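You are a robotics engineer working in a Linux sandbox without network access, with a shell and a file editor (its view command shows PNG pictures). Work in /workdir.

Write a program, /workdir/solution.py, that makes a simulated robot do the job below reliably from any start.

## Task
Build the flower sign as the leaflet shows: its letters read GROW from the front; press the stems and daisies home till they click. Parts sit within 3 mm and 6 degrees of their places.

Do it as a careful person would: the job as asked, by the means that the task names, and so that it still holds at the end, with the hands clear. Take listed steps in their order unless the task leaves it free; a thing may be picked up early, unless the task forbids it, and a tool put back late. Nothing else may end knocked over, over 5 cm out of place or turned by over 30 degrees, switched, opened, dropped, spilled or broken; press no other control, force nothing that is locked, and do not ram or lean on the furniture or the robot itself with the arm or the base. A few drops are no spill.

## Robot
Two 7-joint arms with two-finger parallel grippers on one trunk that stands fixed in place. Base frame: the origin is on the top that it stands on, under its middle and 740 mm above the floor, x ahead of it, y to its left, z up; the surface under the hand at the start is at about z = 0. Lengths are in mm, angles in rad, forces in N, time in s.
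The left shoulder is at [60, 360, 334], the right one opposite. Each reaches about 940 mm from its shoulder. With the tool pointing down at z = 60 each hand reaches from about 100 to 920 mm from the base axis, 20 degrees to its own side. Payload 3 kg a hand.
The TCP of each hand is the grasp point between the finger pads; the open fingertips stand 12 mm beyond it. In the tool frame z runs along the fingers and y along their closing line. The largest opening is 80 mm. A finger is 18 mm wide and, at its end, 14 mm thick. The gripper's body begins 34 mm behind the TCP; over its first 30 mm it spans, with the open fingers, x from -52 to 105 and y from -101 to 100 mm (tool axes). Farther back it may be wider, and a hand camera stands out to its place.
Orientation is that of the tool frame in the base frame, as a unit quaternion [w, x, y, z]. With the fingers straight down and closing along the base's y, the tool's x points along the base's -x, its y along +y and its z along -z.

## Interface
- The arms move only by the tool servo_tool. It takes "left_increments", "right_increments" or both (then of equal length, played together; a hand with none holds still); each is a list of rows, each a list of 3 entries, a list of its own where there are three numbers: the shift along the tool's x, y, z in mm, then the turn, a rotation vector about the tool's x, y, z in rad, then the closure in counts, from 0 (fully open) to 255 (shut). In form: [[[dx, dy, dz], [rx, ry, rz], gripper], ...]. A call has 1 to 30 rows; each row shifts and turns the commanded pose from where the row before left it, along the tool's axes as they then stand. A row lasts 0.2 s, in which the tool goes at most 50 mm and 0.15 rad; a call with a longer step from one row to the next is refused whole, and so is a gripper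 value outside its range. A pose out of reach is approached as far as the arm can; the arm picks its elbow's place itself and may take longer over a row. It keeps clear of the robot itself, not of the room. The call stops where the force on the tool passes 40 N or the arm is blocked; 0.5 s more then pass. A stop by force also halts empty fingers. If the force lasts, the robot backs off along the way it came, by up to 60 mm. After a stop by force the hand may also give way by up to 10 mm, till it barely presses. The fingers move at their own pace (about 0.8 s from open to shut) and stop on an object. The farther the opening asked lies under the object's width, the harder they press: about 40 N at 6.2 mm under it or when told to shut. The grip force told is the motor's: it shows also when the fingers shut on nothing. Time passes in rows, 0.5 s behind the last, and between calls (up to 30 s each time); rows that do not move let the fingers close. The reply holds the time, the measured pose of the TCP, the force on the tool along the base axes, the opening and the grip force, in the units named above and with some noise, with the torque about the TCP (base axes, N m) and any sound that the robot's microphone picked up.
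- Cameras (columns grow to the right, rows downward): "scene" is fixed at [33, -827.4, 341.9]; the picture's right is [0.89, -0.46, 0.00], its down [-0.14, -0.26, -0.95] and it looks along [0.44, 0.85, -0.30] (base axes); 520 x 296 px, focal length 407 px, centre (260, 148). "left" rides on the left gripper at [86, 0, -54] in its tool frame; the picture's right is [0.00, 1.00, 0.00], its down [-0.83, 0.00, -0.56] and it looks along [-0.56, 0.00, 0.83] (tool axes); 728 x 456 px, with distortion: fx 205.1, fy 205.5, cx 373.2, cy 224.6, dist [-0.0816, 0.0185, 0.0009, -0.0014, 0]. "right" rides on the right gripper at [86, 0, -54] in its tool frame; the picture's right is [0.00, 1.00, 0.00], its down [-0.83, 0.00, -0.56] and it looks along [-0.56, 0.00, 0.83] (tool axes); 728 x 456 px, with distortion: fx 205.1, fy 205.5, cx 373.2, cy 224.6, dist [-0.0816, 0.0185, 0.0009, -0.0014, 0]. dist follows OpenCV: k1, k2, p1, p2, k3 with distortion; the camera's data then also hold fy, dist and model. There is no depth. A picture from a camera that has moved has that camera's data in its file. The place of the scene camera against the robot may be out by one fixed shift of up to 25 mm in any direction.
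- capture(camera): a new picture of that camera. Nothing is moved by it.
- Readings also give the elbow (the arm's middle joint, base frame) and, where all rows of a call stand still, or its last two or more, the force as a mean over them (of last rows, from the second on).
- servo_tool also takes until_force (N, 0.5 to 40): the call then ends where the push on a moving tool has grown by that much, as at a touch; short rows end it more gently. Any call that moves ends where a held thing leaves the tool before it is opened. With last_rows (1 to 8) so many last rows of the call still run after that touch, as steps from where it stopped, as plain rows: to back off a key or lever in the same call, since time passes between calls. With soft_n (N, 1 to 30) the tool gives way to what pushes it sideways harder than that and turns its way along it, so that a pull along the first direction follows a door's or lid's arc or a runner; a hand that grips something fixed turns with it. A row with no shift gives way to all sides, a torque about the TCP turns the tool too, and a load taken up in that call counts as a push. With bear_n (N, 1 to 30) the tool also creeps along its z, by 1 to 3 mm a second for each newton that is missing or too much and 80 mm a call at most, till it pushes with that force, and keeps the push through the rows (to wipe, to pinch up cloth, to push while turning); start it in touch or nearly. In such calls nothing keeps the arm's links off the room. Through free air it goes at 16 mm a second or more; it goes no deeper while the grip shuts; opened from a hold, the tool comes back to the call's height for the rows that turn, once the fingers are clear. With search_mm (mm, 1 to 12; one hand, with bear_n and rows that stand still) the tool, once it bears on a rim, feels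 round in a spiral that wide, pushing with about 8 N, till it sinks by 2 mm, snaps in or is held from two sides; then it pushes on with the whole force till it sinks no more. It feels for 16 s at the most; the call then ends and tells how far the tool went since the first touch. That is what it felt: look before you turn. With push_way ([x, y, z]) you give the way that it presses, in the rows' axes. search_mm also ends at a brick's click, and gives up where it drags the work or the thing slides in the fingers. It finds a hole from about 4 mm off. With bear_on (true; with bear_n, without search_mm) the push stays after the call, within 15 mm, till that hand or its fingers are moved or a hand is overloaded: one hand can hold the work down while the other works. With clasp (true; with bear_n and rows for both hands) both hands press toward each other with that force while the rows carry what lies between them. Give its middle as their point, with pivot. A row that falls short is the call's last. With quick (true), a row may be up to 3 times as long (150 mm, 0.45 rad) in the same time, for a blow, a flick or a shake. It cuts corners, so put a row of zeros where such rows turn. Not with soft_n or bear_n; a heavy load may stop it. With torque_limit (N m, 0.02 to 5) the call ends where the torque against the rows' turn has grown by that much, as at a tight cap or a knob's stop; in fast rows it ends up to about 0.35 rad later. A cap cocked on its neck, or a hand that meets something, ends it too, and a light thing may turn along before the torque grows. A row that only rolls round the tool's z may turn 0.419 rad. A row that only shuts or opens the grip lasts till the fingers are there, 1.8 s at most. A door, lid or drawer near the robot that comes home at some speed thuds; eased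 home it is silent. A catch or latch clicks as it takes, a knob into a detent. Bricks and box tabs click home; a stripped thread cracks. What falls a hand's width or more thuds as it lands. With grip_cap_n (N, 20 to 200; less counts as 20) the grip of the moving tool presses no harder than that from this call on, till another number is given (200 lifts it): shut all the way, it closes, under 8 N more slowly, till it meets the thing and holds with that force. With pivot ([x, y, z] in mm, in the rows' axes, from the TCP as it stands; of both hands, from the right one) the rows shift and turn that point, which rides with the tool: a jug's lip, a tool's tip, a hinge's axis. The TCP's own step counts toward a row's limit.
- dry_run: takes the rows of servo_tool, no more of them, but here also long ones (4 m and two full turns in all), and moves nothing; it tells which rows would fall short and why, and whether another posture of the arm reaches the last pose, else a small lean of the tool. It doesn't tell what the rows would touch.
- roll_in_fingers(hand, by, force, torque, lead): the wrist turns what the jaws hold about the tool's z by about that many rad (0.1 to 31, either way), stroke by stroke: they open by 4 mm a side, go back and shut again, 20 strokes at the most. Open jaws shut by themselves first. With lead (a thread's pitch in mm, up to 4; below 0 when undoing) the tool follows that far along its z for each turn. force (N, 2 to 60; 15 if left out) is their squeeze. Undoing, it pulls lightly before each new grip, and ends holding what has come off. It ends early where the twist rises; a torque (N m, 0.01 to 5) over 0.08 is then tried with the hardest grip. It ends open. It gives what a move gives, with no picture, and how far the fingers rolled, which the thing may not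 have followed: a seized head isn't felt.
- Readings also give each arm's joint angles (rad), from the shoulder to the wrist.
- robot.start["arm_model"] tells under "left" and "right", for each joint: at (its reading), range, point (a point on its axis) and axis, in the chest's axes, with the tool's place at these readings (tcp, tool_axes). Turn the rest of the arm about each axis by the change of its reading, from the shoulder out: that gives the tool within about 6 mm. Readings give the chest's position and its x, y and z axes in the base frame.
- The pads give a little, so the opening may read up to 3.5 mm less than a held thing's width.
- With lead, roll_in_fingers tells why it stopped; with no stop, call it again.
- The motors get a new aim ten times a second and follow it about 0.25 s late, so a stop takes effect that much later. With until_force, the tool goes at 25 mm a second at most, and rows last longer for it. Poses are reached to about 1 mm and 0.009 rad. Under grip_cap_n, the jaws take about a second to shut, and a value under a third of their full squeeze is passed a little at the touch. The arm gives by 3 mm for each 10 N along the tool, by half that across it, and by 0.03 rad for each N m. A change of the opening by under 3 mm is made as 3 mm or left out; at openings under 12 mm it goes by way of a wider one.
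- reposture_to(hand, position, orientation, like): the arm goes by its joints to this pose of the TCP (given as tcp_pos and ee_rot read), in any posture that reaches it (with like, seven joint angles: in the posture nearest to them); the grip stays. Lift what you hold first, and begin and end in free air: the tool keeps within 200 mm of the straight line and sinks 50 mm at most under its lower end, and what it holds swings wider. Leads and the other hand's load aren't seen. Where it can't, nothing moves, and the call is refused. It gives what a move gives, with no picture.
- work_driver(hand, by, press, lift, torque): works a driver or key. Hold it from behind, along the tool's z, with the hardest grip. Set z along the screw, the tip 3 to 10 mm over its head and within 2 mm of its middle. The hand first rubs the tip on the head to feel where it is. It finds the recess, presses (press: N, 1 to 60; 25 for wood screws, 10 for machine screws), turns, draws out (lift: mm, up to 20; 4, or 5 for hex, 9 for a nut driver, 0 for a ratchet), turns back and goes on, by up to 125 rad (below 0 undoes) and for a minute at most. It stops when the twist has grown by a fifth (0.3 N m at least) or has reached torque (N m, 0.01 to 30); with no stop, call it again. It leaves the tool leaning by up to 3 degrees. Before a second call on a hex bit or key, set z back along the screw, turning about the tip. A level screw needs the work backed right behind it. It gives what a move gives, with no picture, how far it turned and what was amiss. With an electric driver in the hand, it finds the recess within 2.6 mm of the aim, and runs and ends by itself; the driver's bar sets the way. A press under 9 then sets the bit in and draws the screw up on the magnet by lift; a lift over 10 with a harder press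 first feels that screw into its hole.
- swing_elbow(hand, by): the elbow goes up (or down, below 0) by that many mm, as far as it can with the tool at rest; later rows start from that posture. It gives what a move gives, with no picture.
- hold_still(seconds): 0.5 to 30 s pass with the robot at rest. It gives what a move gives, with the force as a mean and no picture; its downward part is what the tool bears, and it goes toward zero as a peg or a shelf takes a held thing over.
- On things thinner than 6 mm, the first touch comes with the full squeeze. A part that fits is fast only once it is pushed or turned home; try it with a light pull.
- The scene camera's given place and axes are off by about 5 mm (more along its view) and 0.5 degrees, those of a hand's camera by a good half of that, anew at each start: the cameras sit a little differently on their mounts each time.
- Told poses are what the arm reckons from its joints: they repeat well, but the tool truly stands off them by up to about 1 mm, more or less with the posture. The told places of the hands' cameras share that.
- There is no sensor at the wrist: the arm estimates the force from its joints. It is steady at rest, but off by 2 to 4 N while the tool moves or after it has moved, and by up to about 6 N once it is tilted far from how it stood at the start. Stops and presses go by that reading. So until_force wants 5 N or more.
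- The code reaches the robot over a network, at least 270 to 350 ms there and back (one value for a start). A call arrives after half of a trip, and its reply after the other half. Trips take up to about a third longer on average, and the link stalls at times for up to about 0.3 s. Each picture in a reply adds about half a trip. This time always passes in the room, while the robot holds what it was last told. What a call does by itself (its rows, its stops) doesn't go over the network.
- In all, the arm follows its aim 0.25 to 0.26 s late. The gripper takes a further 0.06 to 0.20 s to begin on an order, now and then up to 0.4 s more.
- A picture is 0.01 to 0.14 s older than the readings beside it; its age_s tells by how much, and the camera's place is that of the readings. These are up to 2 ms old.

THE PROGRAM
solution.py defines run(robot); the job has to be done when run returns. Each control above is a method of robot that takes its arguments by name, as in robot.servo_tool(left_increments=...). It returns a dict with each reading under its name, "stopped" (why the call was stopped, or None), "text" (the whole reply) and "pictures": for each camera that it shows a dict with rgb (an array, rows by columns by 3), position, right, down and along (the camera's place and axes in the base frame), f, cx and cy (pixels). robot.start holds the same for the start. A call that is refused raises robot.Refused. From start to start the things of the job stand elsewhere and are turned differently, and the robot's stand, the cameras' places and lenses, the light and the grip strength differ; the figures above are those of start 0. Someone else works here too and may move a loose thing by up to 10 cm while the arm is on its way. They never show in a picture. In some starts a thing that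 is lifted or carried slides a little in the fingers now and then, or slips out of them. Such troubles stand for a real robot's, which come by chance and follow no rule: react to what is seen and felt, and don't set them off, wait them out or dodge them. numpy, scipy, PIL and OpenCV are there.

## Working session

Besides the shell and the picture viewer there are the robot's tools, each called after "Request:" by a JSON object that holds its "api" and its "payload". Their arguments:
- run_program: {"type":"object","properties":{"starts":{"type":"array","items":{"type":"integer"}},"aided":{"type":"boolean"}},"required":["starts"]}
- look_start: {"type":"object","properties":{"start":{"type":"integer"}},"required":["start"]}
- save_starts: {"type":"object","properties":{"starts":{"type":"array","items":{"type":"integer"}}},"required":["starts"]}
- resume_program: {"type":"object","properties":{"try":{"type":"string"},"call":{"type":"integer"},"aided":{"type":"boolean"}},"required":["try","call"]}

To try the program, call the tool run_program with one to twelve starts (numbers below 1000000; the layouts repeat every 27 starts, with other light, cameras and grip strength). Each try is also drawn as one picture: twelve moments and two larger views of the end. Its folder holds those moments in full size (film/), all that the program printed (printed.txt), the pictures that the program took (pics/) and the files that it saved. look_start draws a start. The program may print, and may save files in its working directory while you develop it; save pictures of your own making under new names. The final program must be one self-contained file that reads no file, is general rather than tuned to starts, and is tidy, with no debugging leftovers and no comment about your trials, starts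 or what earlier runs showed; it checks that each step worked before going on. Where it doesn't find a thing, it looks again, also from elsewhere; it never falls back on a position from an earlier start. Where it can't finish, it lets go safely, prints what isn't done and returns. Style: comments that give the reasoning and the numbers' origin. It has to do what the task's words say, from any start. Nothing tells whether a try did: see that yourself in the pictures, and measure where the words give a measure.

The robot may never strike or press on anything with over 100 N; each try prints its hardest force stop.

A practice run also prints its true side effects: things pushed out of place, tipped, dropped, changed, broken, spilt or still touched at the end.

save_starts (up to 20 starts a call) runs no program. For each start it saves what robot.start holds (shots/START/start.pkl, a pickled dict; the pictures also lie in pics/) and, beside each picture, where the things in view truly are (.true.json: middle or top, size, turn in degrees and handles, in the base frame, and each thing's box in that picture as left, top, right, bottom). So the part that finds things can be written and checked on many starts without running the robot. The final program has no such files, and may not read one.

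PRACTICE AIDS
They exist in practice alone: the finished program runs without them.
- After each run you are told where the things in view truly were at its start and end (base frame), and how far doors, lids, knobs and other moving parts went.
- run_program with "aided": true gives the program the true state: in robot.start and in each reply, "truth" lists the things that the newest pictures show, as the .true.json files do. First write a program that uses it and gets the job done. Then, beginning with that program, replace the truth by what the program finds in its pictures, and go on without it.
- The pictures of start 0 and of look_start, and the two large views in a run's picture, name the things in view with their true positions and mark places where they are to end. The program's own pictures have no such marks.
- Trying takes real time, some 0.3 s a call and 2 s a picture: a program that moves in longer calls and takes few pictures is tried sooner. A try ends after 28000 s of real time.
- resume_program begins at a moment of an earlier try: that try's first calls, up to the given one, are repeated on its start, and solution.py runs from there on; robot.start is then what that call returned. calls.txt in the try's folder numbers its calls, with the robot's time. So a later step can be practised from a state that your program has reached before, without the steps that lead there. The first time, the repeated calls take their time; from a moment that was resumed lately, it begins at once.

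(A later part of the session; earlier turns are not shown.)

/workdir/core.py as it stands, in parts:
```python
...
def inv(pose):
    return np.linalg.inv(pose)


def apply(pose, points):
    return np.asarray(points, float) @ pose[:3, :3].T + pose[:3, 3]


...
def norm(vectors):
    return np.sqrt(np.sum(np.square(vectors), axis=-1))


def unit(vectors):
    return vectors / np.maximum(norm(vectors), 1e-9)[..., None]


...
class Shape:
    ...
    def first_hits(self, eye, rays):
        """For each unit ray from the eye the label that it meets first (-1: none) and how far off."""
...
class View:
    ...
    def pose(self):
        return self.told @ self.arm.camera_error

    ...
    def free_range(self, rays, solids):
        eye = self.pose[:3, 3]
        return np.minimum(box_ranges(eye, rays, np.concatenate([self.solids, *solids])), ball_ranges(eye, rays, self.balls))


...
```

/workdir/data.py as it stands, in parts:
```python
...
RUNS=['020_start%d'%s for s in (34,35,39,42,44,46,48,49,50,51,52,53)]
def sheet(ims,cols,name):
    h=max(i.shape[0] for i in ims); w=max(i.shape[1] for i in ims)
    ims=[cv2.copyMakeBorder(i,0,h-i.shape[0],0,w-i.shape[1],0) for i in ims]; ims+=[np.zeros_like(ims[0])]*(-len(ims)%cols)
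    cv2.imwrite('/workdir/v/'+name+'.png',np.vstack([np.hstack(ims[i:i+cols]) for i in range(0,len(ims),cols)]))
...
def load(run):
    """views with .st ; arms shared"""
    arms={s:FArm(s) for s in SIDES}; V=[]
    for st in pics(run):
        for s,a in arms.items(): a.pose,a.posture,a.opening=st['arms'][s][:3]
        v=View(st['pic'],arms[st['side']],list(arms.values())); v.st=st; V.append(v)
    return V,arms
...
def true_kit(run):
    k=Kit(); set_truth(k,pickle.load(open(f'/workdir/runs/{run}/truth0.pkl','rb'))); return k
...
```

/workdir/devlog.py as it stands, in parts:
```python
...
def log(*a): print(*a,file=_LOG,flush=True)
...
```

```bash
cd /workdir; cat src/60_arm.py src/65_view.py src/80_job.py
```

```text
# --------------------------------------------------------------------------------------------
# One arm: its readings and its moves.
# --------------------------------------------------------------------------------------------

class Arm:
    def __init__(self, robot, side):
        self.robot, self.side = robot, side
        self.closure = 0
        self.part = None  # what the fingers hold
        self.hold = None  # its pose in the tool frame
        self.camera_error = np.eye(4)  # from where the camera is told to be to where it is
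        self.read(robot.start)

    def read(self, reply):
        w, x, y, z = reply[self.side + "_ee_rot"]
        self.pose = shift(*reply[self.side + "_tcp_pos"]) @ turn(Rotation.from_quat([x, y, z, w]).as_rotvec())
        self.posture = np.array(reply[self.side + "_joint angles"], float)
        self.opening = reply[self.side + "_grip_width"]
        self.force = np.array(reply[self.side + "_contact_force"], float)
        return reply

    def boxes(self):
        load = [] if self.part is None else [self.hold @ self.part.solids]
        return np.concatenate([hand_boxes(self.opening)] + load)

    def rows(self, poses, step=40.0):
        """Rows for straight moves through the poses, from where the tool is measured to be."""
        rows, here = [], self.pose
        for pose in poses:
            distance, angle = apart(here, pose)
            count = int(max(distance / step, angle / 0.12)) + 1
            for part in 1 / np.arange(count, 0, -1):
                there = between(here, pose, part)
                change = inv(here) @ there
                rows.append([change[:3, 3].tolist(), turn_vector(change).tolist(), self.closure])
                here = there
        return rows

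    def still(self, count):
        return [[[0.0] * 3, [0.0] * 3, self.closure]] * count

    def play(self, rows, **options):
        for first in range(0, len(rows), 30):
            reply = self.read(self.robot.servo_tool(**{self.side + "_increments": rows[first:first + 30]}, **options))
            if reply["stopped"]:
                break
        return reply

    def move(self, *poses, step=40.0, **options):
        return self.play(self.rows(poses, step), **options)

    def can_move(self, *poses):
        rows = self.rows(poses, 15.0)
        reply = self.robot.dry_run(**{self.side + "_increments": rows if len(rows) <= 30 else self.rows(poses)})
        return not any("fall short" in key for key in reply)

    def grip(self, opening):
        self.closure = int(round(255 * (1 - opening / 80)))
        return self.play(self.still(1))

    def reposture(self, posture, halvings=4):
        """Goes straight in the joints. The robot takes on short legs where it refuses long ones."""
        pose = tool_pose(self.side, posture)
        x, y, z, w = Rotation.from_matrix(pose[:3, :3]).as_quat()
        try:
            reply = self.read(self.robot.reposture_to(hand=self.side, position=pose[:3, 3].tolist(),
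                                                      orientation=[w, x, y, z], like=posture.tolist()))
        except self.robot.Refused as refusal:
            if not halvings:
                raise Trouble(f"the {self.side} arm's move was refused: {refusal}")
            self.reposture((self.posture + posture) / 2, halvings - 1)
            self.reposture(posture, halvings - 1)
            return
        if reply["stopped"]:
            raise Trouble(f"the {self.side} arm was stopped on its way: {reply['stopped']}")


# --------------------------------------------------------------------------------------------
# Pictures.
# --------------------------------------------------------------------------------------------

def box_ranges(eye, rays, solids):
    """How far each unit ray goes till it meets one of the boxes."""
    to_box = inv(solids)[:, :3]
    start, way = (to_box @ [*eye, 1])[..., None], to_box[..., :3] @ rays.T + 1e-12
    enter, leave = ((-np.sign(way) - start) / way).max(axis=1), ((np.sign(way) - start) / way).min(axis=1)
    return np.where((enter < leave) & (enter > 0), enter, np.inf).min(axis=0, initial=np.inf)


def ball_ranges(eye, rays, balls):
    along = rays @ (balls[:, :3] - eye).T
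    chord = balls[:, 3] ** 2 - norm(balls[:, :3] - eye) ** 2 + along ** 2
    return np.where((chord > 0) & (along > 0), along - np.sqrt(np.abs(chord)), np.inf).min(axis=1)


def sample(image, pixels):
    flat = pixels.reshape(len(pixels), -1, 2).astype(np.float32)
    values = cv2.remap(image, flat, None, cv2.INTER_LINEAR, borderMode=cv2.BORDER_REPLICATE)
    return values.reshape(pixels.shape[:-1] + image.shape[2:])


class View:
    """A picture from a hand's camera, with the robot as it then stood."""

    def __init__(self, picture, arm, arms):
        self.arm, self.tool, self.opening = arm, arm.pose, arm.opening
        self.rgb = picture["rgb"].astype(np.float32)
        axes = np.column_stack([picture["right"], picture["down"], picture["along"]])
        self.told = shift(*picture["position"]) @ turn(Rotation.from_matrix(axes).as_rotvec())
        self.focal = np.array([picture["f"], picture["fy"]])
        self.centre = np.array([picture["cx"], picture["cy"]])
        self.distortion = picture["dist"]
        self.size = np.array(self.rgb.shape[1::-1])
        self.balls = np.concatenate([limb_balls(a.side, link_frames(a.side, a.posture))[0, LINK <= (5 if a is arm else 7)]
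                                     for a in arms]) + [0, 0, 0, 10]
        self.solids = np.concatenate([FIXED[1:], FEET, arm.pose @ hand_boxes(arm.opening)[[0, 5, 6, 7, 8]]]
                                     + [a.pose @ hand_boxes(a.opening) for a in arms if a is not arm])

    @property
    def pose(self):
        return self.told @ self.arm.camera_error

    def distort(self, flat):
        k1, k2, p1, p2, k3 = self.distortion
        x, y = flat[..., 0], flat[..., 1]
        r = x * x + y * y
        gain = 1 + r * (k1 + r * (k2 + r * k3)) + 2 * (p1 * y + p2 * x)
        return np.stack([x * gain + p2 * r, y * gain + p1 * r], axis=-1)

    def pixels(self, points):
        """Where points show; those behind the camera fall far outside the picture."""
        local = apply(inv(self.pose), points)
        return self.distort(np.clip(local[..., :2] / np.maximum(local[..., 2:], 1e-3), -5, 5)) * self.focal + self.centre

    def rays(self, pixels):
        flat = aim = (pixels - self.centre) / self.focal
        for _ in range(12):
            flat = flat + 0.7 * (aim - self.distort(flat))
        return unit(np.concatenate([flat, np.ones_like(flat[..., :1])], axis=-1)) @ self.pose[:3, :3].T

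    def frames(self, pixels, border=4):
        return np.all((pixels > border) & (pixels < self.size - 1 - border), axis=-1)

    def free_range(self, rays, solids):
        eye = self.pose[:3, 3]
        return np.minimum(box_ranges(eye, rays, np.concatenate([self.solids, *solids])), ball_ranges(eye, rays, self.balls))


# Points on the lines that a shape should show: where they are on it, the direction across the
# line in the picture, and the colours behind and ahead in that direction (None: the background).
Lines = namedtuple("Lines", "view points across behind ahead")


def lines_of(shape, pose, view, solids, most=240):
    """The shape's outline and colour borders, as far as the robot and the solids leave them in view."""
    eye = apply(inv(pose), view.pose[:3, 3])
    facing = dot(shape.normals, eye - shape.triangles[:, 0]) > 0
    a, b = shape.line_faces.T
    shown = (facing[a] != facing[b]) | (facing[a] & (shape.labels[a] != shape.labels[b]))
    points = shape.line_points[shown]
    pixels = view.pixels(apply(pose, points))
    steps = view.pixels(apply(pose, points + shape.line_steps[shown])) - pixels
    run = np.cumsum(np.append(0, np.minimum(norm(steps), 10) * view.frames(pixels)))[1:]
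    total = run.max(initial=0)
    chosen = np.unique(np.searchsorted(run, np.arange(0.5, total, max(1.5, total / most))))
    points, pixels, across = points[chosen], pixels[chosen], unit(steps[chosen]) @ [[0, -1], [1, 0]]
    ranges = norm(points - eye)
    good = np.ones(len(points), bool)
    labels, near = [], []
    for side in (-1, 1):
        label, far = shape.first_hits(eye, view.rays(pixels + 0.6 * side * across) @ pose[:3, :3])
        good &= far > 0.9 * ranges
        good &= view.free_range(view.rays(pixels + 1.5 * side * across), solids) > ranges - 1 - 0.015 * ranges
        labels.append(label)
        near.append(far < 1.1 * ranges)
    good &= (labels[0] != labels[1]) & (near[0] | near[1])
    colours = np.array(shape.colours + [None])
    return Lines(view, points[good], across[good], colours[labels[0][good]], colours[labels[1][good]])


# --------------------------------------------------------------------------------------------
# The job.
# --------------------------------------------------------------------------------------------

NO_LOAD = boxes()


def opening_for(grasp):
    return grasp.width + 2 * (11 if grasp.width < 40 else 6)


def raised(side, point):
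    """An arm out of the way: nearly upright, its shoulder's narrow side toward the point."""
    way = inv(FOOT[side])[:2, 3] + point[:2]
    return np.array([np.arctan2(way[1], way[0]) * SIGN[side][0], -0.25, 0, 0.7, 0, 1.6, 0])


class Builder:
    def __init__(self, robot):
        self.robot = robot
        self.kit = Kit()
        self.arms = {side: Arm(robot, side) for side in SIDES}

    # ---- getting about ----

    def room(self, side, but=(), clear_of=None):
        """The room of one arm, with the other as it stands or raised clear of a point."""
        other = self.arms[OTHER[side]]
        held = [arm.part for arm in self.arms.values()]
        posture = other.posture if clear_of is None else raised(other.side, clear_of)
        return Room(side, self.kit.solids(but=[*but, *held]), posture, other.boxes())

    def travel(self, arm, posture):
        way = joint_way(self.room(arm.side), arm.posture, posture, arm.boxes())
        if way is None:
            raise Trouble(f"no clear way for the {arm.side} arm")
        for a, b in zip(way, way[1:]):
            for stop in short_legs(arm.side, a, b):
                arm.reposture(stop)

    def go_to(self, arm, station):
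        """Raises the other arm if it is at all in the way, and goes to the station's hover pose."""
        other = self.arms[OTHER[arm.side]]
        clear = raised(other.side, station.work[:3, 3])
        down, _ = follow(arm.side, [station.posture], station.work[None])
        slack = self.room(arm.side).arm_slack(np.array([station.posture, down[0]]), arm.boxes())
        best = self.room(arm.side, clear_of=station.work[:3, 3]).arm_slack(np.array([station.posture, down[0]]), arm.boxes())
        if np.abs(other.posture - clear)[1:].max() > 0.3 or np.any(slack < best - 1):
            self.travel(other, clear)
        self.travel(arm, station.posture)

    # ---- planning ----

    def station(self, side, part, pose, grasp):
        """The best way for one arm to take or leave the part at a pose with this grasp, or None."""
        room = self.room(side, but=[part], clear_of=pose[:3, 3])
        hand, load = hand_boxes(opening_for(grasp)), inv(grasp.pose) @ part.solids
        works = pose @ part.spins @ grasp.pose
        gap = np.min([room.hand_gap(shift(z=up) @ works, hand) for up in (0, 20, 45)], axis=0)
        works, gap = works[gap > WORK_GAP], gap[gap > WORK_GAP]
        lift = np.full(len(works), np.nan)
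        for up in np.arange(45, 200, 25) + part.entry - 10:
            waiting = np.nonzero(np.isnan(lift))[0]
            if len(waiting):
                raised_works = shift(z=up) @ works[waiting]
                free = room.hand_gap(raised_works, np.concatenate([hand, load])) > TRAVEL_GAP + 2
                free &= box_gaps(raised_works[:, None] @ hand, pose @ part.solids) > TRAVEL_GAP + 2
                lift[waiting[free]] = up
        works, gap, lift = (values[~np.isnan(lift)] for values in (works, gap, lift))
        hovers = works.copy()
        hovers[:, 2, 3] += lift
        lean = np.arccos(np.clip(-works[:, 2, 2], -1, 1))
        costs = grasp.cost + 0.5 * np.maximum(0, 1 - gap / 8) + 0.8 * lean
        return best_station(room, works, hovers, costs, hand, load, self.arms[side].posture)

    def seat(self, part):
        return self.kit.plinth.pose @ part.seat

    def direct_plan(self, part, start, goal):
        """The arm, grasp and first station that best carry the part from one pose to another."""
        best, least = None, np.inf
        for side, grasp in itertools.product(SIDES, part.grasps):
            take = self.station(side, part, start, grasp)
            leave = take and take.cost < least and self.station(side, part, goal, grasp)
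            if leave and take.cost + leave.cost < least:
                best, least = (self.arms[side], grasp, take), take.cost + leave.cost
        return best

    # ---- handling ----

    def pick(self, part, arm, grasp, station):
        arm.grip(opening_for(grasp))
        self.go_to(arm, station)
        before = part.pose
        self.look_at(arm, part)
        work = part.pose @ inv(before) @ station.work
        if not arm.can_move(work, station.hover):
            raise Trouble("out of reach")
        arm.move(shift(z=25) @ work)
        reply = arm.move(work, step=10, until_force=10)
        if reply["stopped"]:
            arm.move(station.hover)
            raise Trouble("touch on the way down")
        arm.grip(0)
        part.pose = work @ inv(grasp.pose)
        arm.part, arm.hold = part, inv(arm.pose) @ part.pose
        arm.hold[1, 3] = inv(grasp.pose)[1, 3]
        up = shift(z=station.hover[2, 3] - arm.pose[2, 3]) @ arm.pose
        arm.move(between(arm.pose, up, 0.15), between(arm.pose, up, 0.3), up, step=25)
        self.look_in_hand(arm)

    def place(self, arm):
        part = arm.part
        grasp = Grasp(inv(arm.hold), arm.opening + 1, 0.0)
        station = self.station(arm.side, part, self.seat(part), grasp)
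        if station is None:
            raise Trouble("no station")
        spin = inv(self.seat(part)) @ station.work @ arm.hold
        self.go_to(arm, station)
        self.look_in_hand(arm)
        work = self.seat(part) @ spin @ inv(arm.hold)
        if not arm.can_move(work, station.hover):
            raise Trouble("out of reach")
        over = shift(z=part.entry + 4) @ work
        arm.move(over, step=25)
        arm.move(over)
        log('over err', (inv(over) @ arm.pose)[:3, 3], 'work z', work[2, 3])
        reply = arm.move(shift(z=-part.entry - 8) @ arm.pose, step=4, until_force=8)
        left = arm.pose[2, 3] - work[2, 3]
        log('LEFT', part.name, left, 'of', part.entry)
        way = (-arm.pose[2, :3]).tolist()
        if left > max(part.entry - 12, 3):
            arm.play(arm.still(2), bear_n=12, search_mm=5, push_way=way)
            log('LEFT after search', arm.pose[2, 3] - work[2, 3])
        if part.kind in ('stem', 'daisy'):
            arm.play(arm.still(5), bear_n=25, push_way=way)
            log('LEFT after press', arm.pose[2, 3] - work[2, 3])
        arm.grip(opening_for(grasp))
        part.pose, arm.part = self.seat(part), None
        arm.move(shift(z=station.hover[2, 3] - arm.pose[2, 3]) @ arm.pose, step=25)
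        self.look_at(arm, part)
```

```bash
cd /workdir; cat data.py truthkit.py devlog.py e8.py t1.py; ls runs; ls runs/020_start34 | head -50; cat runs/020_start34/printed.txt | head -40
```

```text
import pickle,glob,numpy as np,cv2
def pics(run):
    out=[]
    for f in sorted(glob.glob(f'/workdir/runs/{run}/st0*.pkl')):
        st=pickle.load(open(f,'rb')); side,p,truth=pickle.load(open(f.replace('/st0','/pic0'),'rb')); st.update(side=side,pic=p,truth=truth,file=f,run=run); out.append(st)
    return out
RUNS=['020_start%d'%s for s in (34,35,39,42,44,46,48,49,50,51,52,53)]
def sheet(ims,cols,name):
    h=max(i.shape[0] for i in ims); w=max(i.shape[1] for i in ims)
    ims=[cv2.copyMakeBorder(i,0,h-i.shape[0],0,w-i.shape[1],0) for i in ims]; ims+=[np.zeros_like(ims[0])]*(-len(ims)%cols)
    cv2.imwrite('/workdir/v/'+name+'.png',np.vstack([np.hstack(ims[i:i+cols]) for i in range(0,len(ims),cols)]))
from core import *
np.set_printoptions(precision=2,suppress=True,linewidth=200)
class FArm:
    def __init__(s,side): s.side=side; s.camera_error=np.eye(4)
def load(run):
    """views with .st ; arms shared"""
    arms={s:FArm(s) for s in SIDES}; V=[]
    for st in pics(run):
        for s,a in arms.items(): a.pose,a.posture,a.opening=st['arms'][s][:3]
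        v=View(st['pic'],arms[st['side']],list(arms.values())); v.st=st; V.append(v)
    return V,arms
exec(open('/workdir/truthkit.py').read())
def true_kit(run):
    k=Kit(); set_truth(k,pickle.load(open(f'/workdir/runs/{run}/truth0.pkl','rb'))); return k
def draw(view,L,crop=None,zoom=3,found=None):
    im=view.rgb[:,:,::-1].astype(np.uint8); x0,y0,x1,y1=crop or (0,0,728,456)
    im=cv2.resize(im[y0:y1,x0:x1],None,fx=zoom,fy=zoom,interpolation=cv2.INTER_CUBIC)
    for px,col in L:
        for u in px: cv2.circle(im,(int(((u[0]-x0+.5)*zoom-.5)*8),int(((u[1]-y0+.5)*zoom-.5)*8)),5,col,-1,cv2.LINE_AA,3)
    return im
def around(view,pts,half):
    c=view.pixels(pts).mean(0); x=int(np.clip(c[0]-half,0,728-2*half)); y=int(np.clip(c[1]-half,0,456-2*half)); return x,y,x+2*half,y+2*half
import json, pickle
def layout_truth(s):
    T={}
    for c in ['scene','left','right']:
        for t in json.load(open(f'/workdir/shots/{s}/pics/000_{c}.true.json'))['things']:
            T[(t['name'],tuple(t['centre']))]=t
    return list(T.values())
def set_truth(kit,things,fill=True):
    g=lambda n:[t for t in things if t['name']==n]
    def P(t,dz=0): return on_table(t['centre'][0],t['centre'][1],np.radians(t['yaw']),t['foot_top_z'][0]+dz)
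    for th,n in ((kit.plinth,'sign plinth'),(kit.letter_holder,'letter holder'),(kit.flower_holder,'flower holder'),(kit.leaflet,'leaflet'),(kit.stems[0],'long stem'),(kit.stems[1],'short stem')):
        if g(n): th.pose=P(g(n)[0])
    for th,n in zip(kit.letters,('gee','ar','oh','double-u')):
        if g(n+' letter'): th.pose=P(g(n+' letter')[0]); th.pose[2,3]=g(n+' letter')[0]['centre'][2]-32
    for ths,n in ((kit.pots,'little pot'),(kit.daisies,'daisy head')):
        for th,t in zip(ths,g(n)): th.pose=P(t)
    if fill:
        if kit.letter_holder.pose is None: kit.letter_holder.pose=kit.letters[1].pose@shift(47,35,-21)
        if kit.letters[2].pose is None: kit.letters[2].pose=kit.letter_holder.pose@shift(-47,-35,21)
        if kit.flower_holder.pose is None and kit.stems[0].pose is not None: kit.flower_holder.pose=kit.stems[0].pose@shift(-40,-40,-8)
        if kit.stems[0].pose is None and kit.flower_holder.pose is not None:
            kit.stems[0].pose=kit.flower_holder.pose@shift(40,40,8); kit.stems[1].pose=kit.flower_holder.pose@shift(-40,40,8)
# ---- development hooks ----
import pickle, time, json, os, traceback
np.set_printoptions(precision=2,suppress=True,linewidth=220)
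_LOG=open('log.txt','w')
def log(*a): print(*a,file=_LOG,flush=True)
class Spy:
    def __init__(s,r): s._r=r; s.start=r.start; s.Refused=r.Refused; s.n=0; s.clock=0; s.truth=r.start.get('truth'); s.npic=0; s.t0=time.time()
    def __getattr__(s,name):
        f=getattr(s._r,name)
        def g(**kw):
            s.n+=1
            short={k:(len(v) if 'increments' in k else v) for k,v in kw.items() if k not in('position','orientation','like')}
            try: d=f(**kw)
            except s.Refused as e:
                log('  #%d'%s.n,name,short,'REFUSED',str(e)[:300]); raise
            s.clock=d.get('clock',s.clock)
            if 'truth' in d: s.truth=d['truth']
            side=kw.get('hand') or ('left' if 'left_increments' in kw else 'right')
            if name=='capture':
                p=d['pictures'][kw['camera']]; pickle.dump((kw['camera'],p,d.get('truth')),open('pic%03d.pkl'%s.npic,'wb')); log('  #%d'%s.n,'pic%03d'%s.npic,kw['camera']); s.npic+=1; return d
            extra={k:(v[:150] if isinstance(v,str) else v) for k,v in d.items() if not k.startswith(('left_','right_','chest','text','truth','pictures','clock','head','stopped in','stops so')) and v is not None}
            if name=='dry_run': log('  #%d'%s.n,'dry',side[0],extra or 'ok'); return d
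            q=np.array(d[side+'_joint angles'])
            log('  #%d %.1f'%(s.n,s.clock),name[:5],short,np.array(d[side+'_tcp_pos']),'F',np.array(d[side+'_contact_force']),'w',d[side+'_grip_width'],d[side+'_grasp_force'],'q',q,('dq %.2f'%np.abs(q-kw['like']).max() if 'like' in kw else ''),extra or '')
            return d
        return g
exec(open('/workdir/truthkit.py').read())
MOUNT = shift(86,0,-54) @ np.array([[0,-0.829,-0.559,0],[1,0,0,0],[0,-0.559,0.829,0],[0,0,0,1.0]])
u,_,vt=np.linalg.svd(MOUNT[:3,:3]); MOUNT[:3,:3]=u@vt
NAMES={'G':'gee letter','R':'ar letter','O':'oh letter','W':'double-u letter','plinth':'sign plinth'}
def tname(p): return NAMES.get(p.name) or {'pot':'little pot','daisy':'daisy head'}.get(getattr(p,'kind',''),p.name)
def centre(p): return np.array([0,0,14.]) if 'holder' in p.name else np.array([0,0,133.]) if p.name=='leaflet' else p.solids[0,:3,3]
def eye_pose(eye, head): return shift(*eye) @ turn(head*Z) @ np.array([[0,1,0,0],[1,0,0,0],[0,0,-1,0],[0,0,0,1.0]])
def snap(b,arm,tag):
    n=b.robot.npic; b.robot.capture(camera=arm.side)
    pickle.dump(dict(tag=tag,arms={s:(a.pose,a.posture,a.opening,a.part and a.part.name,a.hold) for s,a in b.arms.items()},poses={t.name:t.pose for t in b.kit.things}),open('st%03d.pkl'%n,'wb'))
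def true_of(b,p,pose):
    c=apply(pose,centre(p)); L=[t for t in b.robot.truth if t['name']==tname(p)]
    if tname(p) in('little pot','daisy head'):
        o=[q for q in b.kit.parts if tname(q)==tname(p) and q is not p][0]
        if o.pose is not None: L=[t for t in L if norm(t['centre']-apply(o.pose,centre(o)))>6]
    return (min(L,key=lambda t:norm(t['centre']-c)) if L else None),c
def look(b,arm,tag):
    snap(b,arm,tag)
    for p in b.kit.things:
        if p.pose is None or p.name=='unseen': continue
        held=p is arm.part
        t,c=true_of(b,p,arm.pose@arm.hold if held else p.pose)
        if t is None:
            if held: log('HELD NOT SEEN')
            continue
        d=np.array(t['centre'])-c
        if 'holder' in p.name: d[2]=0
        if held:
            log('HELD',p.name,d,'yaw',t['yaw'],'tilt',t['tilt'],'believed yaw %.1f'%np.degrees(heading(arm.pose@arm.hold)))
            if norm(d)>25: log('EVENT lost',p.name,t); arm.part=None; p.pose=None; arm.grip(40); raise Trouble('lost')
            if norm(d)>2.5 or t['tilt']>3: log('EVENT slid',p.name,d,inv(arm.pose)[:3,:3]@d,t['tilt']); arm.hold=inv(arm.pose)@shift(*d)@arm.pose@arm.hold
            continue
        dy=(t['yaw']-np.degrees(heading(p.pose))+90)%180-90
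        if getattr(p,'kind','') in('pot','stem','daisy'): dy=0
        if norm(d[:2])>1.6 or abs(dy)>1.5 or abs(d[2])>2:
            log('EVENT moved' if norm(d)>5 else 'off',p.name,d,'dyaw %.1f'%dy,'tilt',t['tilt'])
            p.pose=shift(*(c+d))@turn(np.radians(dy)*Z)@shift(*-c)@p.pose
        p.tilt=t['tilt']
def pick(b,part,arm,grasp,station):
    arm.grip(opening_for(grasp)); b.go_to(arm,station)
    before=part.pose; look(b,arm,'pick '+part.name)
    if apart(before,part.pose)[0]>8: raise Trouble('moved')
    work=part.pose@inv(before)@station.work
    if not arm.can_move(work,station.hover): raise Trouble('out of reach')
    arm.move(shift(z=25)@work)
    if arm.move(work,step=10,until_force=10)['stopped']: arm.move(station.hover); raise Trouble('touch on the way down')
    arm.grip(0)
    arm.part,arm.hold=part,inv(arm.pose)@part.pose; arm.hold[1,3]=inv(grasp.pose)[1,3]
    snap(b,arm,'gripped '+part.name)
    up=shift(z=station.hover[2,3]-arm.pose[2,3])@arm.pose
    arm.move(between(arm.pose,up,0.15),between(arm.pose,up,0.3),up,step=25)
    look(b,arm,'lifted '+part.name)
def place(b,arm):
    part=arm.part; grasp=Grasp(inv(arm.hold),arm.opening+1,0.0)
    for _ in range(2):
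        station=b.station(arm.side,part,b.seat(part),grasp)
        if station is None: raise Trouble('no station')
        spin=inv(b.seat(part))@station.work@arm.hold; before=b.seat(part)
        b.go_to(arm,station); look(b,arm,'over '+part.name)
        if apart(before,b.seat(part))[0]<8: break
    work=b.seat(part)@spin@inv(arm.hold)
    if not arm.can_move(work,station.hover): raise Trouble('out of reach')
    arm.move(shift(z=part.entry+14)@work,step=25)
    look(b,arm,'close '+part.name); work=b.seat(part)@spin@inv(arm.hold)
    ring=lambda r,n:[(r*np.cos(a),r*np.sin(a)) for a in np.arange(n)*2*np.pi/n]
    for dx,dy in [(0,0)]+ring(1.5,5)+ring(3,9):
        w=shift(dx,dy)@work
        if dx or dy: arm.move(shift(z=5)@arm.pose)
        arm.move(shift(z=part.entry+4)@w)
        reply=arm.move(shift(z=part.entry+1)@w,shift(z=-1.5)@w,step=4,until_force=13)
        left=arm.pose[2,3]-work[2,3]; log('LEFT',part.name,'%.1f of %.0f at'%(left,part.entry),np.round([dx,dy],1),reply.get('heard'))
        if left<part.entry-3.5: break
    if part.kind in('stem','daisy') and 'snap' not in str(reply.get('heard')):
        for force in (22,34):
            reply=arm.move(shift(z=-12)@arm.pose,step=1.5,until_force=force)
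            log('PRESS',force,'%.1f'%(arm.pose[2,3]-work[2,3]),reply.get('heard'))
            if reply.get('heard'): break
    arm.grip(opening_for(grasp)); part.pose,arm.part=b.seat(part),None
    arm.move(shift(z=station.hover[2,3]-arm.pose[2,3])@arm.pose,step=25)
    look(b,arm,'done '+part.name)
def run(robot):
    robot=Spy(robot); b=Builder(robot)
    pickle.dump(robot.start,open('start.pkl','wb'))
    unseen=Thing('unseen',boxes((-1000,1000,-1000,1000,0,250))); unseen.pose=np.eye(4); b.kit.things.append(unseen)
    rows={s:a.rows([shift(z=420-a.pose[2,3])@a.pose]) for s,a in b.arms.items()}
    n=max(map(len,rows.values()))
    reply=robot.servo_tool(**{s+'_increments':r+b.arms[s].still(n-len(r)) for s,r in rows.items()})
    for a in b.arms.values(): a.read(reply)
    T={(t['name'],tuple(t['centre'])):t for t in robot.truth}
    for side in SIDES:
        arm=b.arms[side]; sg=np.sign(FOOT[side][1,3])
        for x,y,z in ((140,680,480),(380,450,500),(380,100,500)):
            eye=np.array([x,sg*y,z]); d=eye-FOOT[side][:3,3]
            works=np.array([eye_pose(eye,np.arctan2(d[1],d[0])+k)@inv(MOUNT) for k in (0,-.3,.3)])
            st=best_station(b.room(side,clear_of=eye),works,works,np.array([0,.2,.2]),arm.boxes(),NO_LOAD,arm.posture)
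            b.go_to(arm,st); snap(b,arm,'survey')
            T.update({(t['name'],tuple(t['centre'])):t for t in robot.truth})
    b.kit.things.remove(unseen); set_truth(b.kit,list(T.values())); pickle.dump(list(T.values()),open('truth0.pkl','wb'))
    for p,t in zip(b.kit.daisies,[t for t in T.values() if t['name']=='daisy head']): p.tilt=t['tilt']
    near=lambda p:min(norm(b.seat(p)[:2,3]-FOOT[s][:2,3]) for s in SIDES)
    for part in sorted(b.kit.letters,key=near)+b.kit.parts[4:]:
        log('=====',part.name,'real %.0f'%(time.time()-robot.t0))
        if part.kind in('pot','daisy') and not b.kit.stems[int(part.seat[0,3]>0)].fitted: continue
        for attempt in range(3):
            if part.pose is None or getattr(part,'tilt',0)>5: break
            try:
                plan=b.direct_plan(part,part.pose,b.seat(part)); log('plan',plan and (plan[0].side,round(np.degrees(np.arcsin(plan[1].pose[2,0]))),round(plan[2].cost,2)))
                if plan is None: break
                pick(b,part,*plan); place(b,plan[0]); part.fitted=True; break
            except Trouble as e:
                log('TROUBLE',part.name,e)
                if any(a.part for a in b.arms.values()): log('ABORT'); return
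    log('real',time.time()-robot.t0,'cpu',time.process_time())
from data import *
import time
V,arms=load(RUNS[5]); t=time.time(); k=true_kit(RUNS[5]); print('kit',time.time()-t,[(len(x.shape.triangles),len(x.shape.line_points)) for x in k.things])
ims=[]
for v in (V[2],V[6]):
    L=[]; t=time.time()
    for th in k.things:
        l=lines_of(th.shape,th.pose,v,k.solids(but=[th])); L.append((v.pixels(apply(th.pose,l.points)),(0,255,0)))
    print(time.time()-t); ims.append(draw(v,L,(0,0,728,380),2))
sheet(ims,1,'a')
002_start1
004_start0
005_start0
006_start0
007_start0
008_start0
009_start18
010_start0
011_start10
011_start2
011_start5
012_start0
013_start0
014_start0
015_start0
016_start0
017_start0
018_start2
018_start5
019_start27
019_start28
019_start29
019_start30
019_start31
019_start32
020_start34
020_start35
020_start39
020_start42
020_start44
020_start46
020_start48
020_start49
020_start50
020_start51
020_start52
020_start53
021_start27
021_start28
021_start29
021_start30
calls.txt
film
film.png
log.txt
pic000.pkl
pic001.pkl
pic002.pkl
pic003.pkl
pic004.pkl
pic005.pkl
pic006.pkl
pic007.pkl
pic008.pkl
pic009.pkl
pic010.pkl
pic011.pkl
pic012.pkl
pic013.pkl
pic014.pkl
pic015.pkl
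pic016.pkl
pic017.pkl
pic018.pkl
pic019.pkl
pic020.pkl
pic021.pkl
pic022.pkl
pic023.pkl
pic024.pkl
pic025.pkl
pic026.pkl
pic027.pkl
pic028.pkl
pic029.pkl
pic030.pkl
pic031.pkl
pic032.pkl
pic033.pkl
pic034.pkl
pic035.pkl
pic036.pkl
pic037.pkl
pic038.pkl
pic039.pkl
pic040.pkl
pic041.pkl
pic042.pkl
pic043.pkl
pic044.pkl
pic045.pkl
```

```bash
cd /workdir; cat > t2.py <<'E'
from data import *
for name,run in (('a',RUNS[0]),('b',RUNS[3])):
    V,arms=load(run)
    sheet([v.rgb[:,:,::-1].astype(np.uint8) for v in V[:6]],2,name)
E
OMP_NUM_THREADS=1 python3 t2.py
```

```text
(no output)
```

View /workdir/v/a.png

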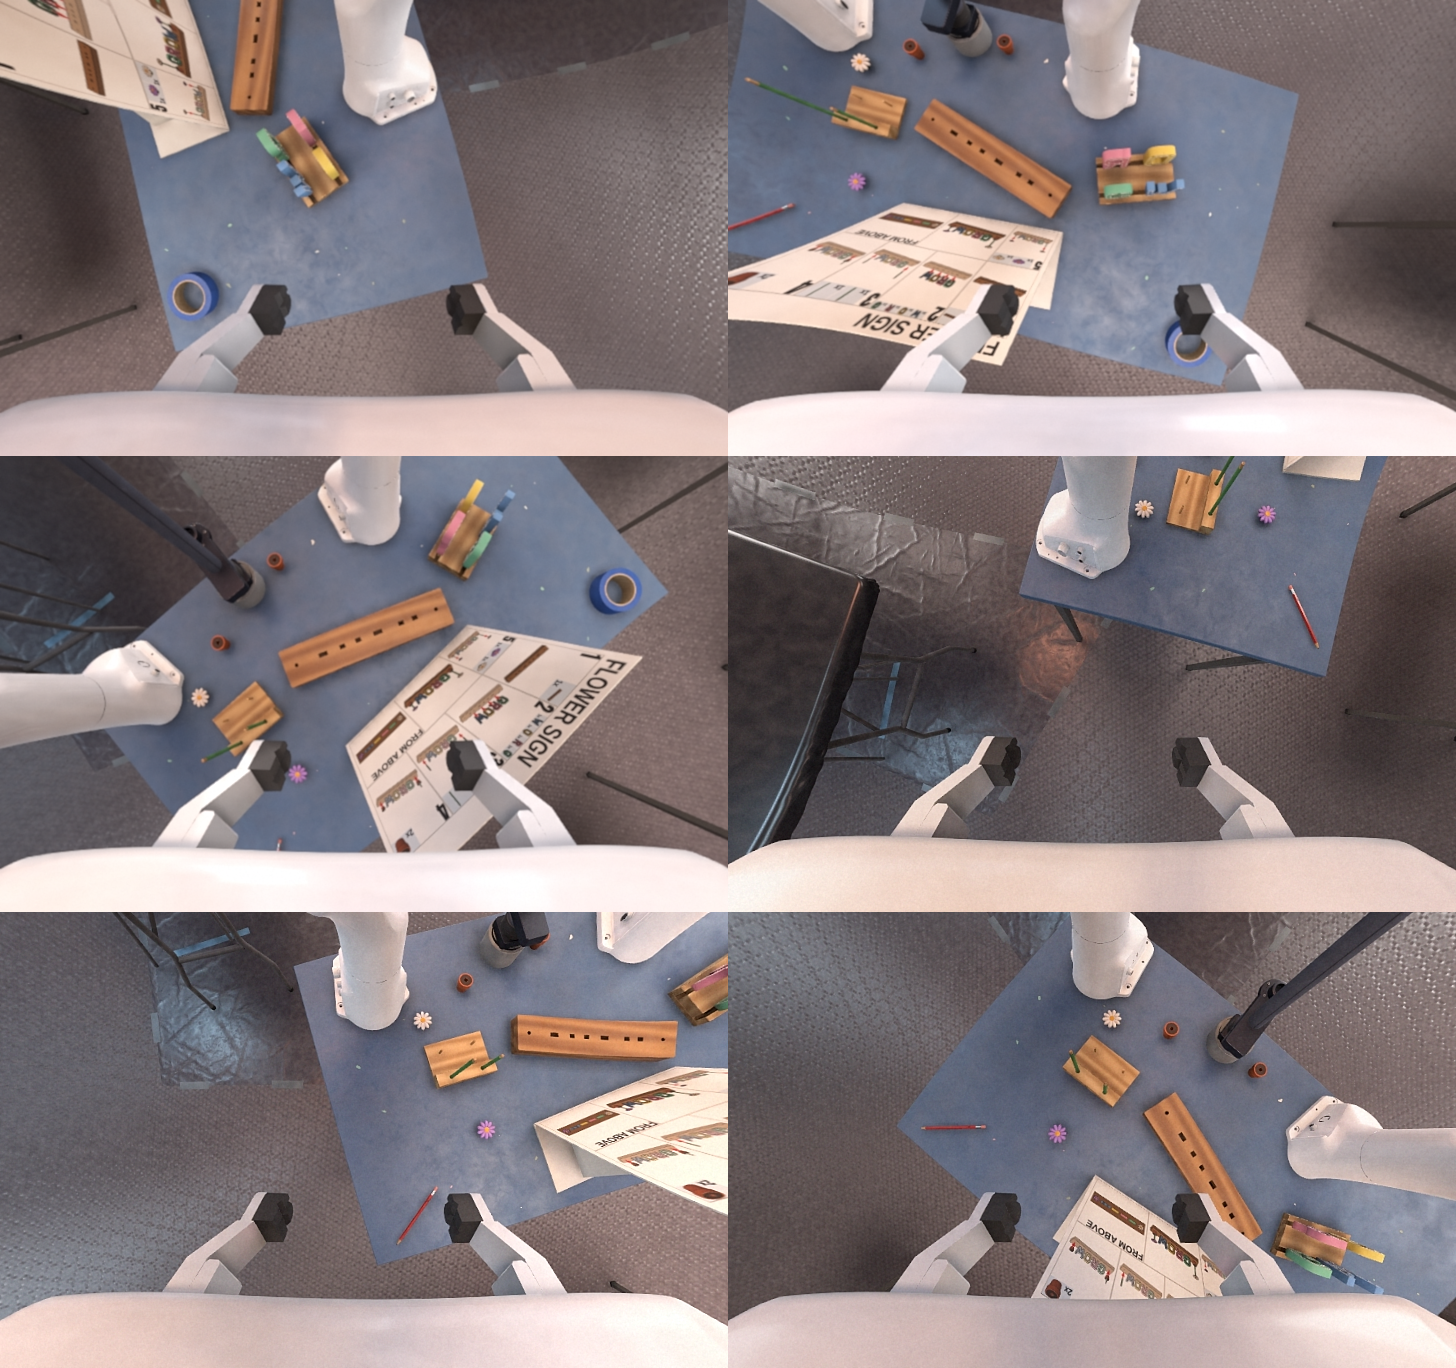

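```bash
cd /workdir; cat > t3.py <<'E'
from data import *
import time
out=[]
for run in RUNS:
    V,arms=load(run); k=true_kit(run)
    for iv,v in enumerate(V):
        tag=v.st['tag']
        if not (tag=='survey' or tag.startswith(('pick','done'))): continue
        if tag!='survey':
            for th in k.things: th.pose=v.st['poses'].get(th.name)
        gx,gy=np.meshgrid(np.arange(0,728,2.),np.arange(0,456,2.)); px=np.stack([gx,gy],-1).reshape(-1,2)
        rays=v.rays(px); eye=v.pose[:3,3]
        best=v.free_range(rays,[]); lab=np.where(np.isfinite(best),'robot','none').astype('U16')
        lab[gy.ravel()>355]='robot'; best[gy.ravel()>355]=0
        t=-eye[2]/np.minimum(rays[:,2],-1e-6); p=eye+t[:,None]*rays
        ok=(t<best)&(p[:,0]>-60)&(p[:,0]<600)&(np.abs(p[:,1])<600); lab[ok]='table'; best=np.minimum(best,t)
        for th in k.things:
            if th.pose is None: continue
            c=apply(th.pose,th.shape.middle); d=c-eye; cosr=np.sqrt(max(0,1-(th.shape.radius/norm(d))**2)) if norm(d)>th.shape.radius else -1
            idx=np.nonzero(rays@unit(d)>cosr)[0]
            if not len(idx): continue
            l,r=th.shape.first_hits(apply(inv(th.pose),eye),rays[idx]@th.pose[:3,:3])
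            m=r<best[idx]; lab[idx[m]]=np.array([c if c!='wood' else 'wood'+('P' if th.name=='plinth' else '') for c in th.shape.colours])[l[m]]; best[idx[m]]=r[m]
        lab=lab.reshape(gx.shape); rgb=v.rgb[::2,::2]
        d={}
        for c in np.unique(lab):
            if c in('none','robot'): continue
            e=1 if tag=='survey' else 3
            if c in('table',): e=8
            m=cv2.erode((lab==c).astype(np.uint8),np.ones((2*e+1,2*e+1)))>0
            if m.sum():
                s=rgb[m]; d[c]=s[np.random.default_rng(0).permutation(len(s))[:400]]
        out.append((run,iv,tag,v.arm.side,d))
pickle.dump(out,open('cols.pkl','wb'))
E
time OMP_NUM_THREADS=1 python3 t3.py
cat > t4.py <<'E'
import pickle,numpy as np,cv2
np.set_printoptions(precision=2,suppress=True,linewidth=200)
O=pickle.load(open('cols.pkl','rb'))
runs=sorted({o[0] for o in O})
for r in runs:
  for s in('left','right'):
    T=[np.median(o[4]['table'],0) for o in O if o[0]==r and o[3]==s and 'table' in o[4]]
    T=np.array(T); L=np.log(T); print(r[-2:],s[0],np.median(T,0),'r/g %.2f+-%.2f b/g %.2f+-%.2f'%((L[:,0]-L[:,1]).mean(),(L[:,0]-L[:,1]).std(),(L[:,2]-L[:,1]).mean(),(L[:,2]-L[:,1]).std()),'g range',T[:,1].min(),T[:,1].max())
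E
python3 t4.py
```

```text
34 l [105.5 112.  132. ] r/g -0.05+-0.01 b/g 0.15+-0.01 g range 97.0 122.0
34 r [102. 105. 121.] r/g -0.04+-0.02 b/g 0.15+-0.01 g range 96.0 118.0
35 l [116.  122.  137.5] r/g -0.06+-0.03 b/g 0.11+-0.01 g range 115.0 149.0
35 r [125.  139.5 162. ] r/g -0.11+-0.02 b/g 0.15+-0.03 g range 124.0 162.0
39 l [ 97. 104. 123.] r/g -0.09+-0.02 b/g 0.18+-0.02 g range 92.0 119.0
39 r [108.5 116.  141. ] r/g -0.07+-0.01 b/g 0.18+-0.02 g range 113.0 131.0
42 l [ 90.5  104.25 127.75] r/g -0.16+-0.02 b/g 0.21+-0.01 g range 87.0 107.0
42 r [101.  112.5 139. ] r/g -0.11+-0.00 b/g 0.22+-0.01 g range 105.0 116.0
44 l [108.  116.  132.5] r/g -0.07+-0.02 b/g 0.15+-0.02 g range 93.0 131.0
44 r [ 92. 110. 136.] r/g -0.20+-0.02 b/g 0.21+-0.01 g range 98.0 122.0
46 l [112.  115.  130.5] r/g -0.03+-0.03 b/g 0.13+-0.02 g range 100.0 136.0
46 r [106. 123. 147.] r/g -0.08+-0.04 b/g 0.16+-0.02 g range 104.0 142.0
48 l [ 94.   96.5 111. ] r/g -0.02+-0.02 b/g 0.14+-0.01 g range 88.0 114.0
48 r [ 98. 108. 128.] r/g -0.05+-0.04 b/g 0.15+-0.04 g range 84.0 160.0
49 l [127.5 136.5 154.5] r/g -0.10+-0.03 b/g 0.14+-0.02 g range 95.0 152.0
49 r [119. 127. 147.] r/g -0.08+-0.02 b/g 0.13+-0.02 g range 106.0 165.0
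50 l [ 92. 100. 113.] r/g -0.10+-0.03 b/g 0.14+-0.03 g range 64.0 124.0
50 r [104. 112. 129.] r/g -0.08+-0.03 b/g 0.15+-0.02 g range 96.0 125.5
51 l [115. 129. 157.] r/g -0.12+-0.02 b/g 0.20+-0.02 g range 102.0 143.0
51 r [105.5 120.5 149.5] r/g -0.14+-0.02 b/g 0.21+-0.02 g range 78.0 150.0
52 l [ 92.5 100.5 118. ] r/g -0.09+-0.02 b/g 0.16+-0.01 g range 81.0 132.0
52 r [ 92.   99.  124.5] r/g -0.08+-0.01 b/g 0.21+-0.02 g range 95.0 116.0
53 l [103. 112. 134.] r/g -0.07+-0.02 b/g 0.17+-0.02 g range 101.5 130.0
53 r [110. 122. 140.] r/g -0.09+-0.02 b/g 0.14+-0.02 g range 106.0 138.0
real	0m36.625s
user	0m32.131s
sys	0m4.371s
```

```bash
cd /workdir; python3 -c "import matplotlib; print(matplotlib.__version__)"; cat > t4.py <<'E'
import pickle,numpy as np,cv2
np.set_printoptions(precision=2,suppress=True,linewidth=200)
O=pickle.load(open('cols.pkl','rb'))
C={}
for run,iv,tag,side,d in O:
    if 'table' not in d or len(d['table'])<300: continue
    t=np.median(d['table'],0)
    for c,s in d.items():
        L=np.log(s+8)-np.log(t+8)
        f=np.column_stack([L[:,0]-L[:,1],L[:,2]-L[:,1],np.log(s.max(1)+8)-np.log(t.max()+8)])
        if c in('white','purple'): c='white' if np.median(f[:,1])<0.0 else 'purple'
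        C.setdefault(c,[]).append(f[:60])
col=dict(table=(150,100,80),green=(0,255,0),pink=(200,120,255),yellow=(0,255,255),blue=(255,120,0),leaf=(0,130,0),wood=(90,170,230),woodP=(30,110,200),clay=(0,0,255),dark=(60,60,60),amber=(0,190,255),white=(255,255,255),purple=(255,0,200),paper=(180,220,200))
a=np.zeros((900,1500,3),np.uint8)+20
for c,l in C.items():
    f=np.concatenate(l); print(c,len(f),'p5',np.percentile(f,5,axis=0),'p25',np.percentile(f,25,axis=0),'med',np.median(f,0),'p75',np.percentile(f,75,axis=0),'p95',np.percentile(f,95,axis=0))
    f=f[np.random.permutation(len(f))[:2500]]
    for x,y,z in f:
        cv2.circle(a,(int(250+x*380),int(300-y*380)),1,col[c],-1)
        cv2.circle(a,(int(1000+x*330),int(300-z*300)),1,col[c],-1)
cv2.imwrite('v/a.png',a)
pickle.dump(C,open('C.pkl','wb'))
E
python3 t4.py
```

```text
blue 7123 p5 [-0.23 -0.08 -0.59] p25 [-0.17  0.   -0.21] med [-0.12  0.05  0.01] p75 [-0.07  0.09  0.23] p95 [0.05 0.14 0.42]
green 6138 p5 [-0.32 -0.43 -0.45] p25 [-0.26 -0.39 -0.15] med [-0.21 -0.36  0.07] p75 [-0.16 -0.34  0.28] p95 [-0.02 -0.28  0.42]
paper 11276 p5 [ 0.07 -0.43 -0.23] p25 [ 0.13 -0.24  0.25] med [ 0.16 -0.22  0.45] p75 [ 0.19 -0.19  0.56] p95 [ 0.42 -0.15  0.69]
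pink 7139 p5 [ 0.36 -0.18 -0.27] p25 [ 0.48 -0.13  0.07] med [ 0.54 -0.1   0.29] p75 [ 0.58 -0.07  0.49] p95 [ 0.64 -0.02  0.64]
table 13800 p5 [-0.06 -0.08 -0.24] p25 [-0.02 -0.02 -0.06] med [-0. -0.  0.] p75 [0.02 0.02 0.05] p95 [0.09 0.05 0.15]
wood 12254 p5 [ 0.25 -0.6  -0.36] p25 [ 0.34 -0.54  0.07] med [ 0.37 -0.51  0.28] p75 [ 0.4  -0.48  0.42] p95 [ 0.45 -0.39  0.57]
woodP 11774 p5 [ 0.36 -0.56 -0.43] p25 [ 0.41 -0.52  0.04] med [ 0.44 -0.49  0.2 ] p75 [ 0.47 -0.45  0.32] p95 [ 0.51 -0.38  0.48]
yellow 6631 p5 [ 0.14 -0.93 -0.21] p25 [ 0.23 -0.87  0.12] med [ 0.27 -0.81  0.34] p75 [ 0.3  -0.69  0.5 ] p95 [ 0.36 -0.5   0.64]
clay 1037 p5 [ 0.55 -0.66 -0.66] p25 [ 0.67 -0.56 -0.45] med [ 0.7  -0.52 -0.29] p75 [ 0.75 -0.48 -0.11] p95 [ 0.85 -0.31  0.09]
dark 2609 p5 [ 0.3  -0.6  -1.17] p25 [ 0.37 -0.4  -0.6 ] med [ 0.45 -0.33 -0.42] p75 [ 0.59 -0.29 -0.3 ] p95 [ 0.95 -0.24  0.07]
purple 980 p5 [ 0.32  0.13 -0.24] p25 [0.38 0.2  0.03] med [0.41 0.24 0.16] p75 [0.44 0.28 0.28] p95 [0.48 0.39 0.46]
white 1042 p5 [ 0.02 -0.38 -0.28] p25 [ 0.15 -0.26  0.16] med [ 0.19 -0.23  0.4 ] p75 [ 0.22 -0.19  0.58] p95 [ 0.28 -0.04  0.69]
leaf 216 p5 [-0.34 -0.62 -0.56] p25 [ 0.01 -0.52 -0.08] med [ 0.06 -0.36  0.02] p75 [ 0.44 -0.06  0.2 ] p95 [ 0.46 -0.05  0.35]
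amber 15 p5 [ 0.31 -1.08  0.64] p25 [ 0.36 -1.06  0.65] med [ 0.37 -1.04  0.65] p75 [ 0.38 -0.97  0.65] p95 [ 0.38 -0.89  0.65]Traceback (most recent call last):
  File "<string>", line 1, in <module>
    import matplotlib; print(matplotlib.__version__)
    ^^^^^^^^^^^^^^^^^
ModuleNotFoundError: No module named 'matplotlib'
```

View /workdir/v/a.png

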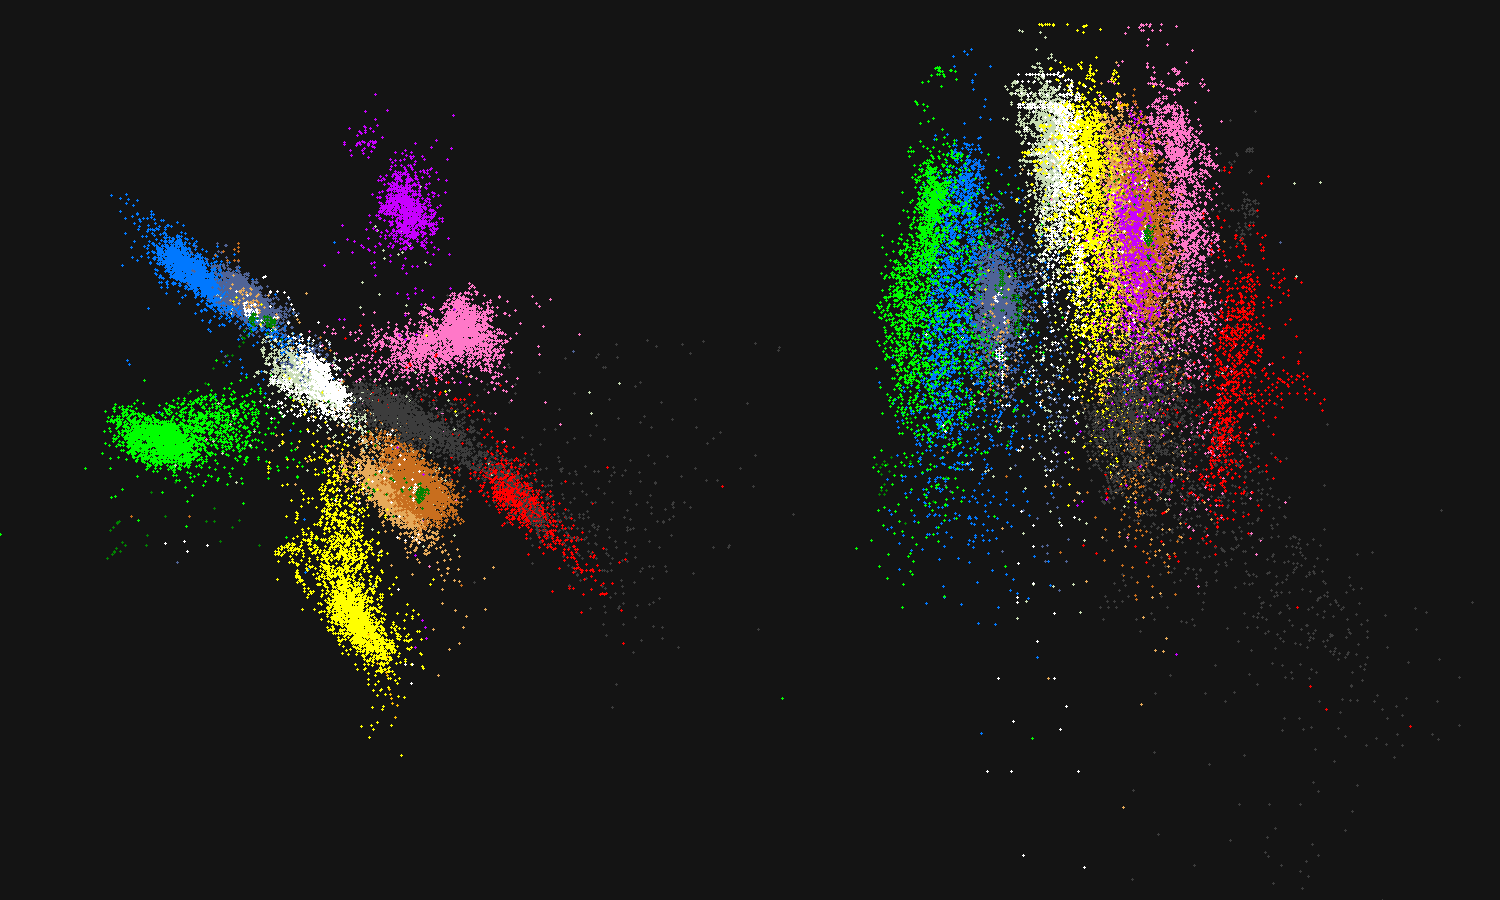

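```bash
cd /workdir; cat > t5.py <<'E'
from data import *
ims=[]
for run in (RUNS[5],RUNS[8]):
    V,arms=load(run)
    print([(i,v.st['tag'],v.arm.side[0]) for i,v in enumerate(V) if v.st['tag'].startswith('close')])
V,arms=load(RUNS[5])
sel=[v for v in V if v.st['tag'].startswith('close')]
sheet([v.rgb[:380,:,::-1].astype(np.uint8) for v in sel[2:10]],2,'a')
E
OMP_NUM_THREADS=1 python3 t5.py
```

```text
[(10, 'close G', 'r'), (16, 'close R', 'r'), (22, 'close O', 'l'), (28, 'close W', 'l'), (34, 'close long stem', 'r'), (40, 'close short stem', 'l'), (46, 'close pot for the long stem', 'l'), (52, 'close pot for the short stem', 'l'), (58, 'close purple daisy', 'l')]
[(10, 'close G', 'r'), (16, 'close W', 'l'), (22, 'close R', 'r'), (28, 'close O', 'r'), (34, 'close long stem', 'r'), (40, 'close short stem', 'l'), (46, 'close pot for the short stem', 'l'), (52, 'close white daisy', 'r'), (58, 'close purple daisy', 'l')]
```

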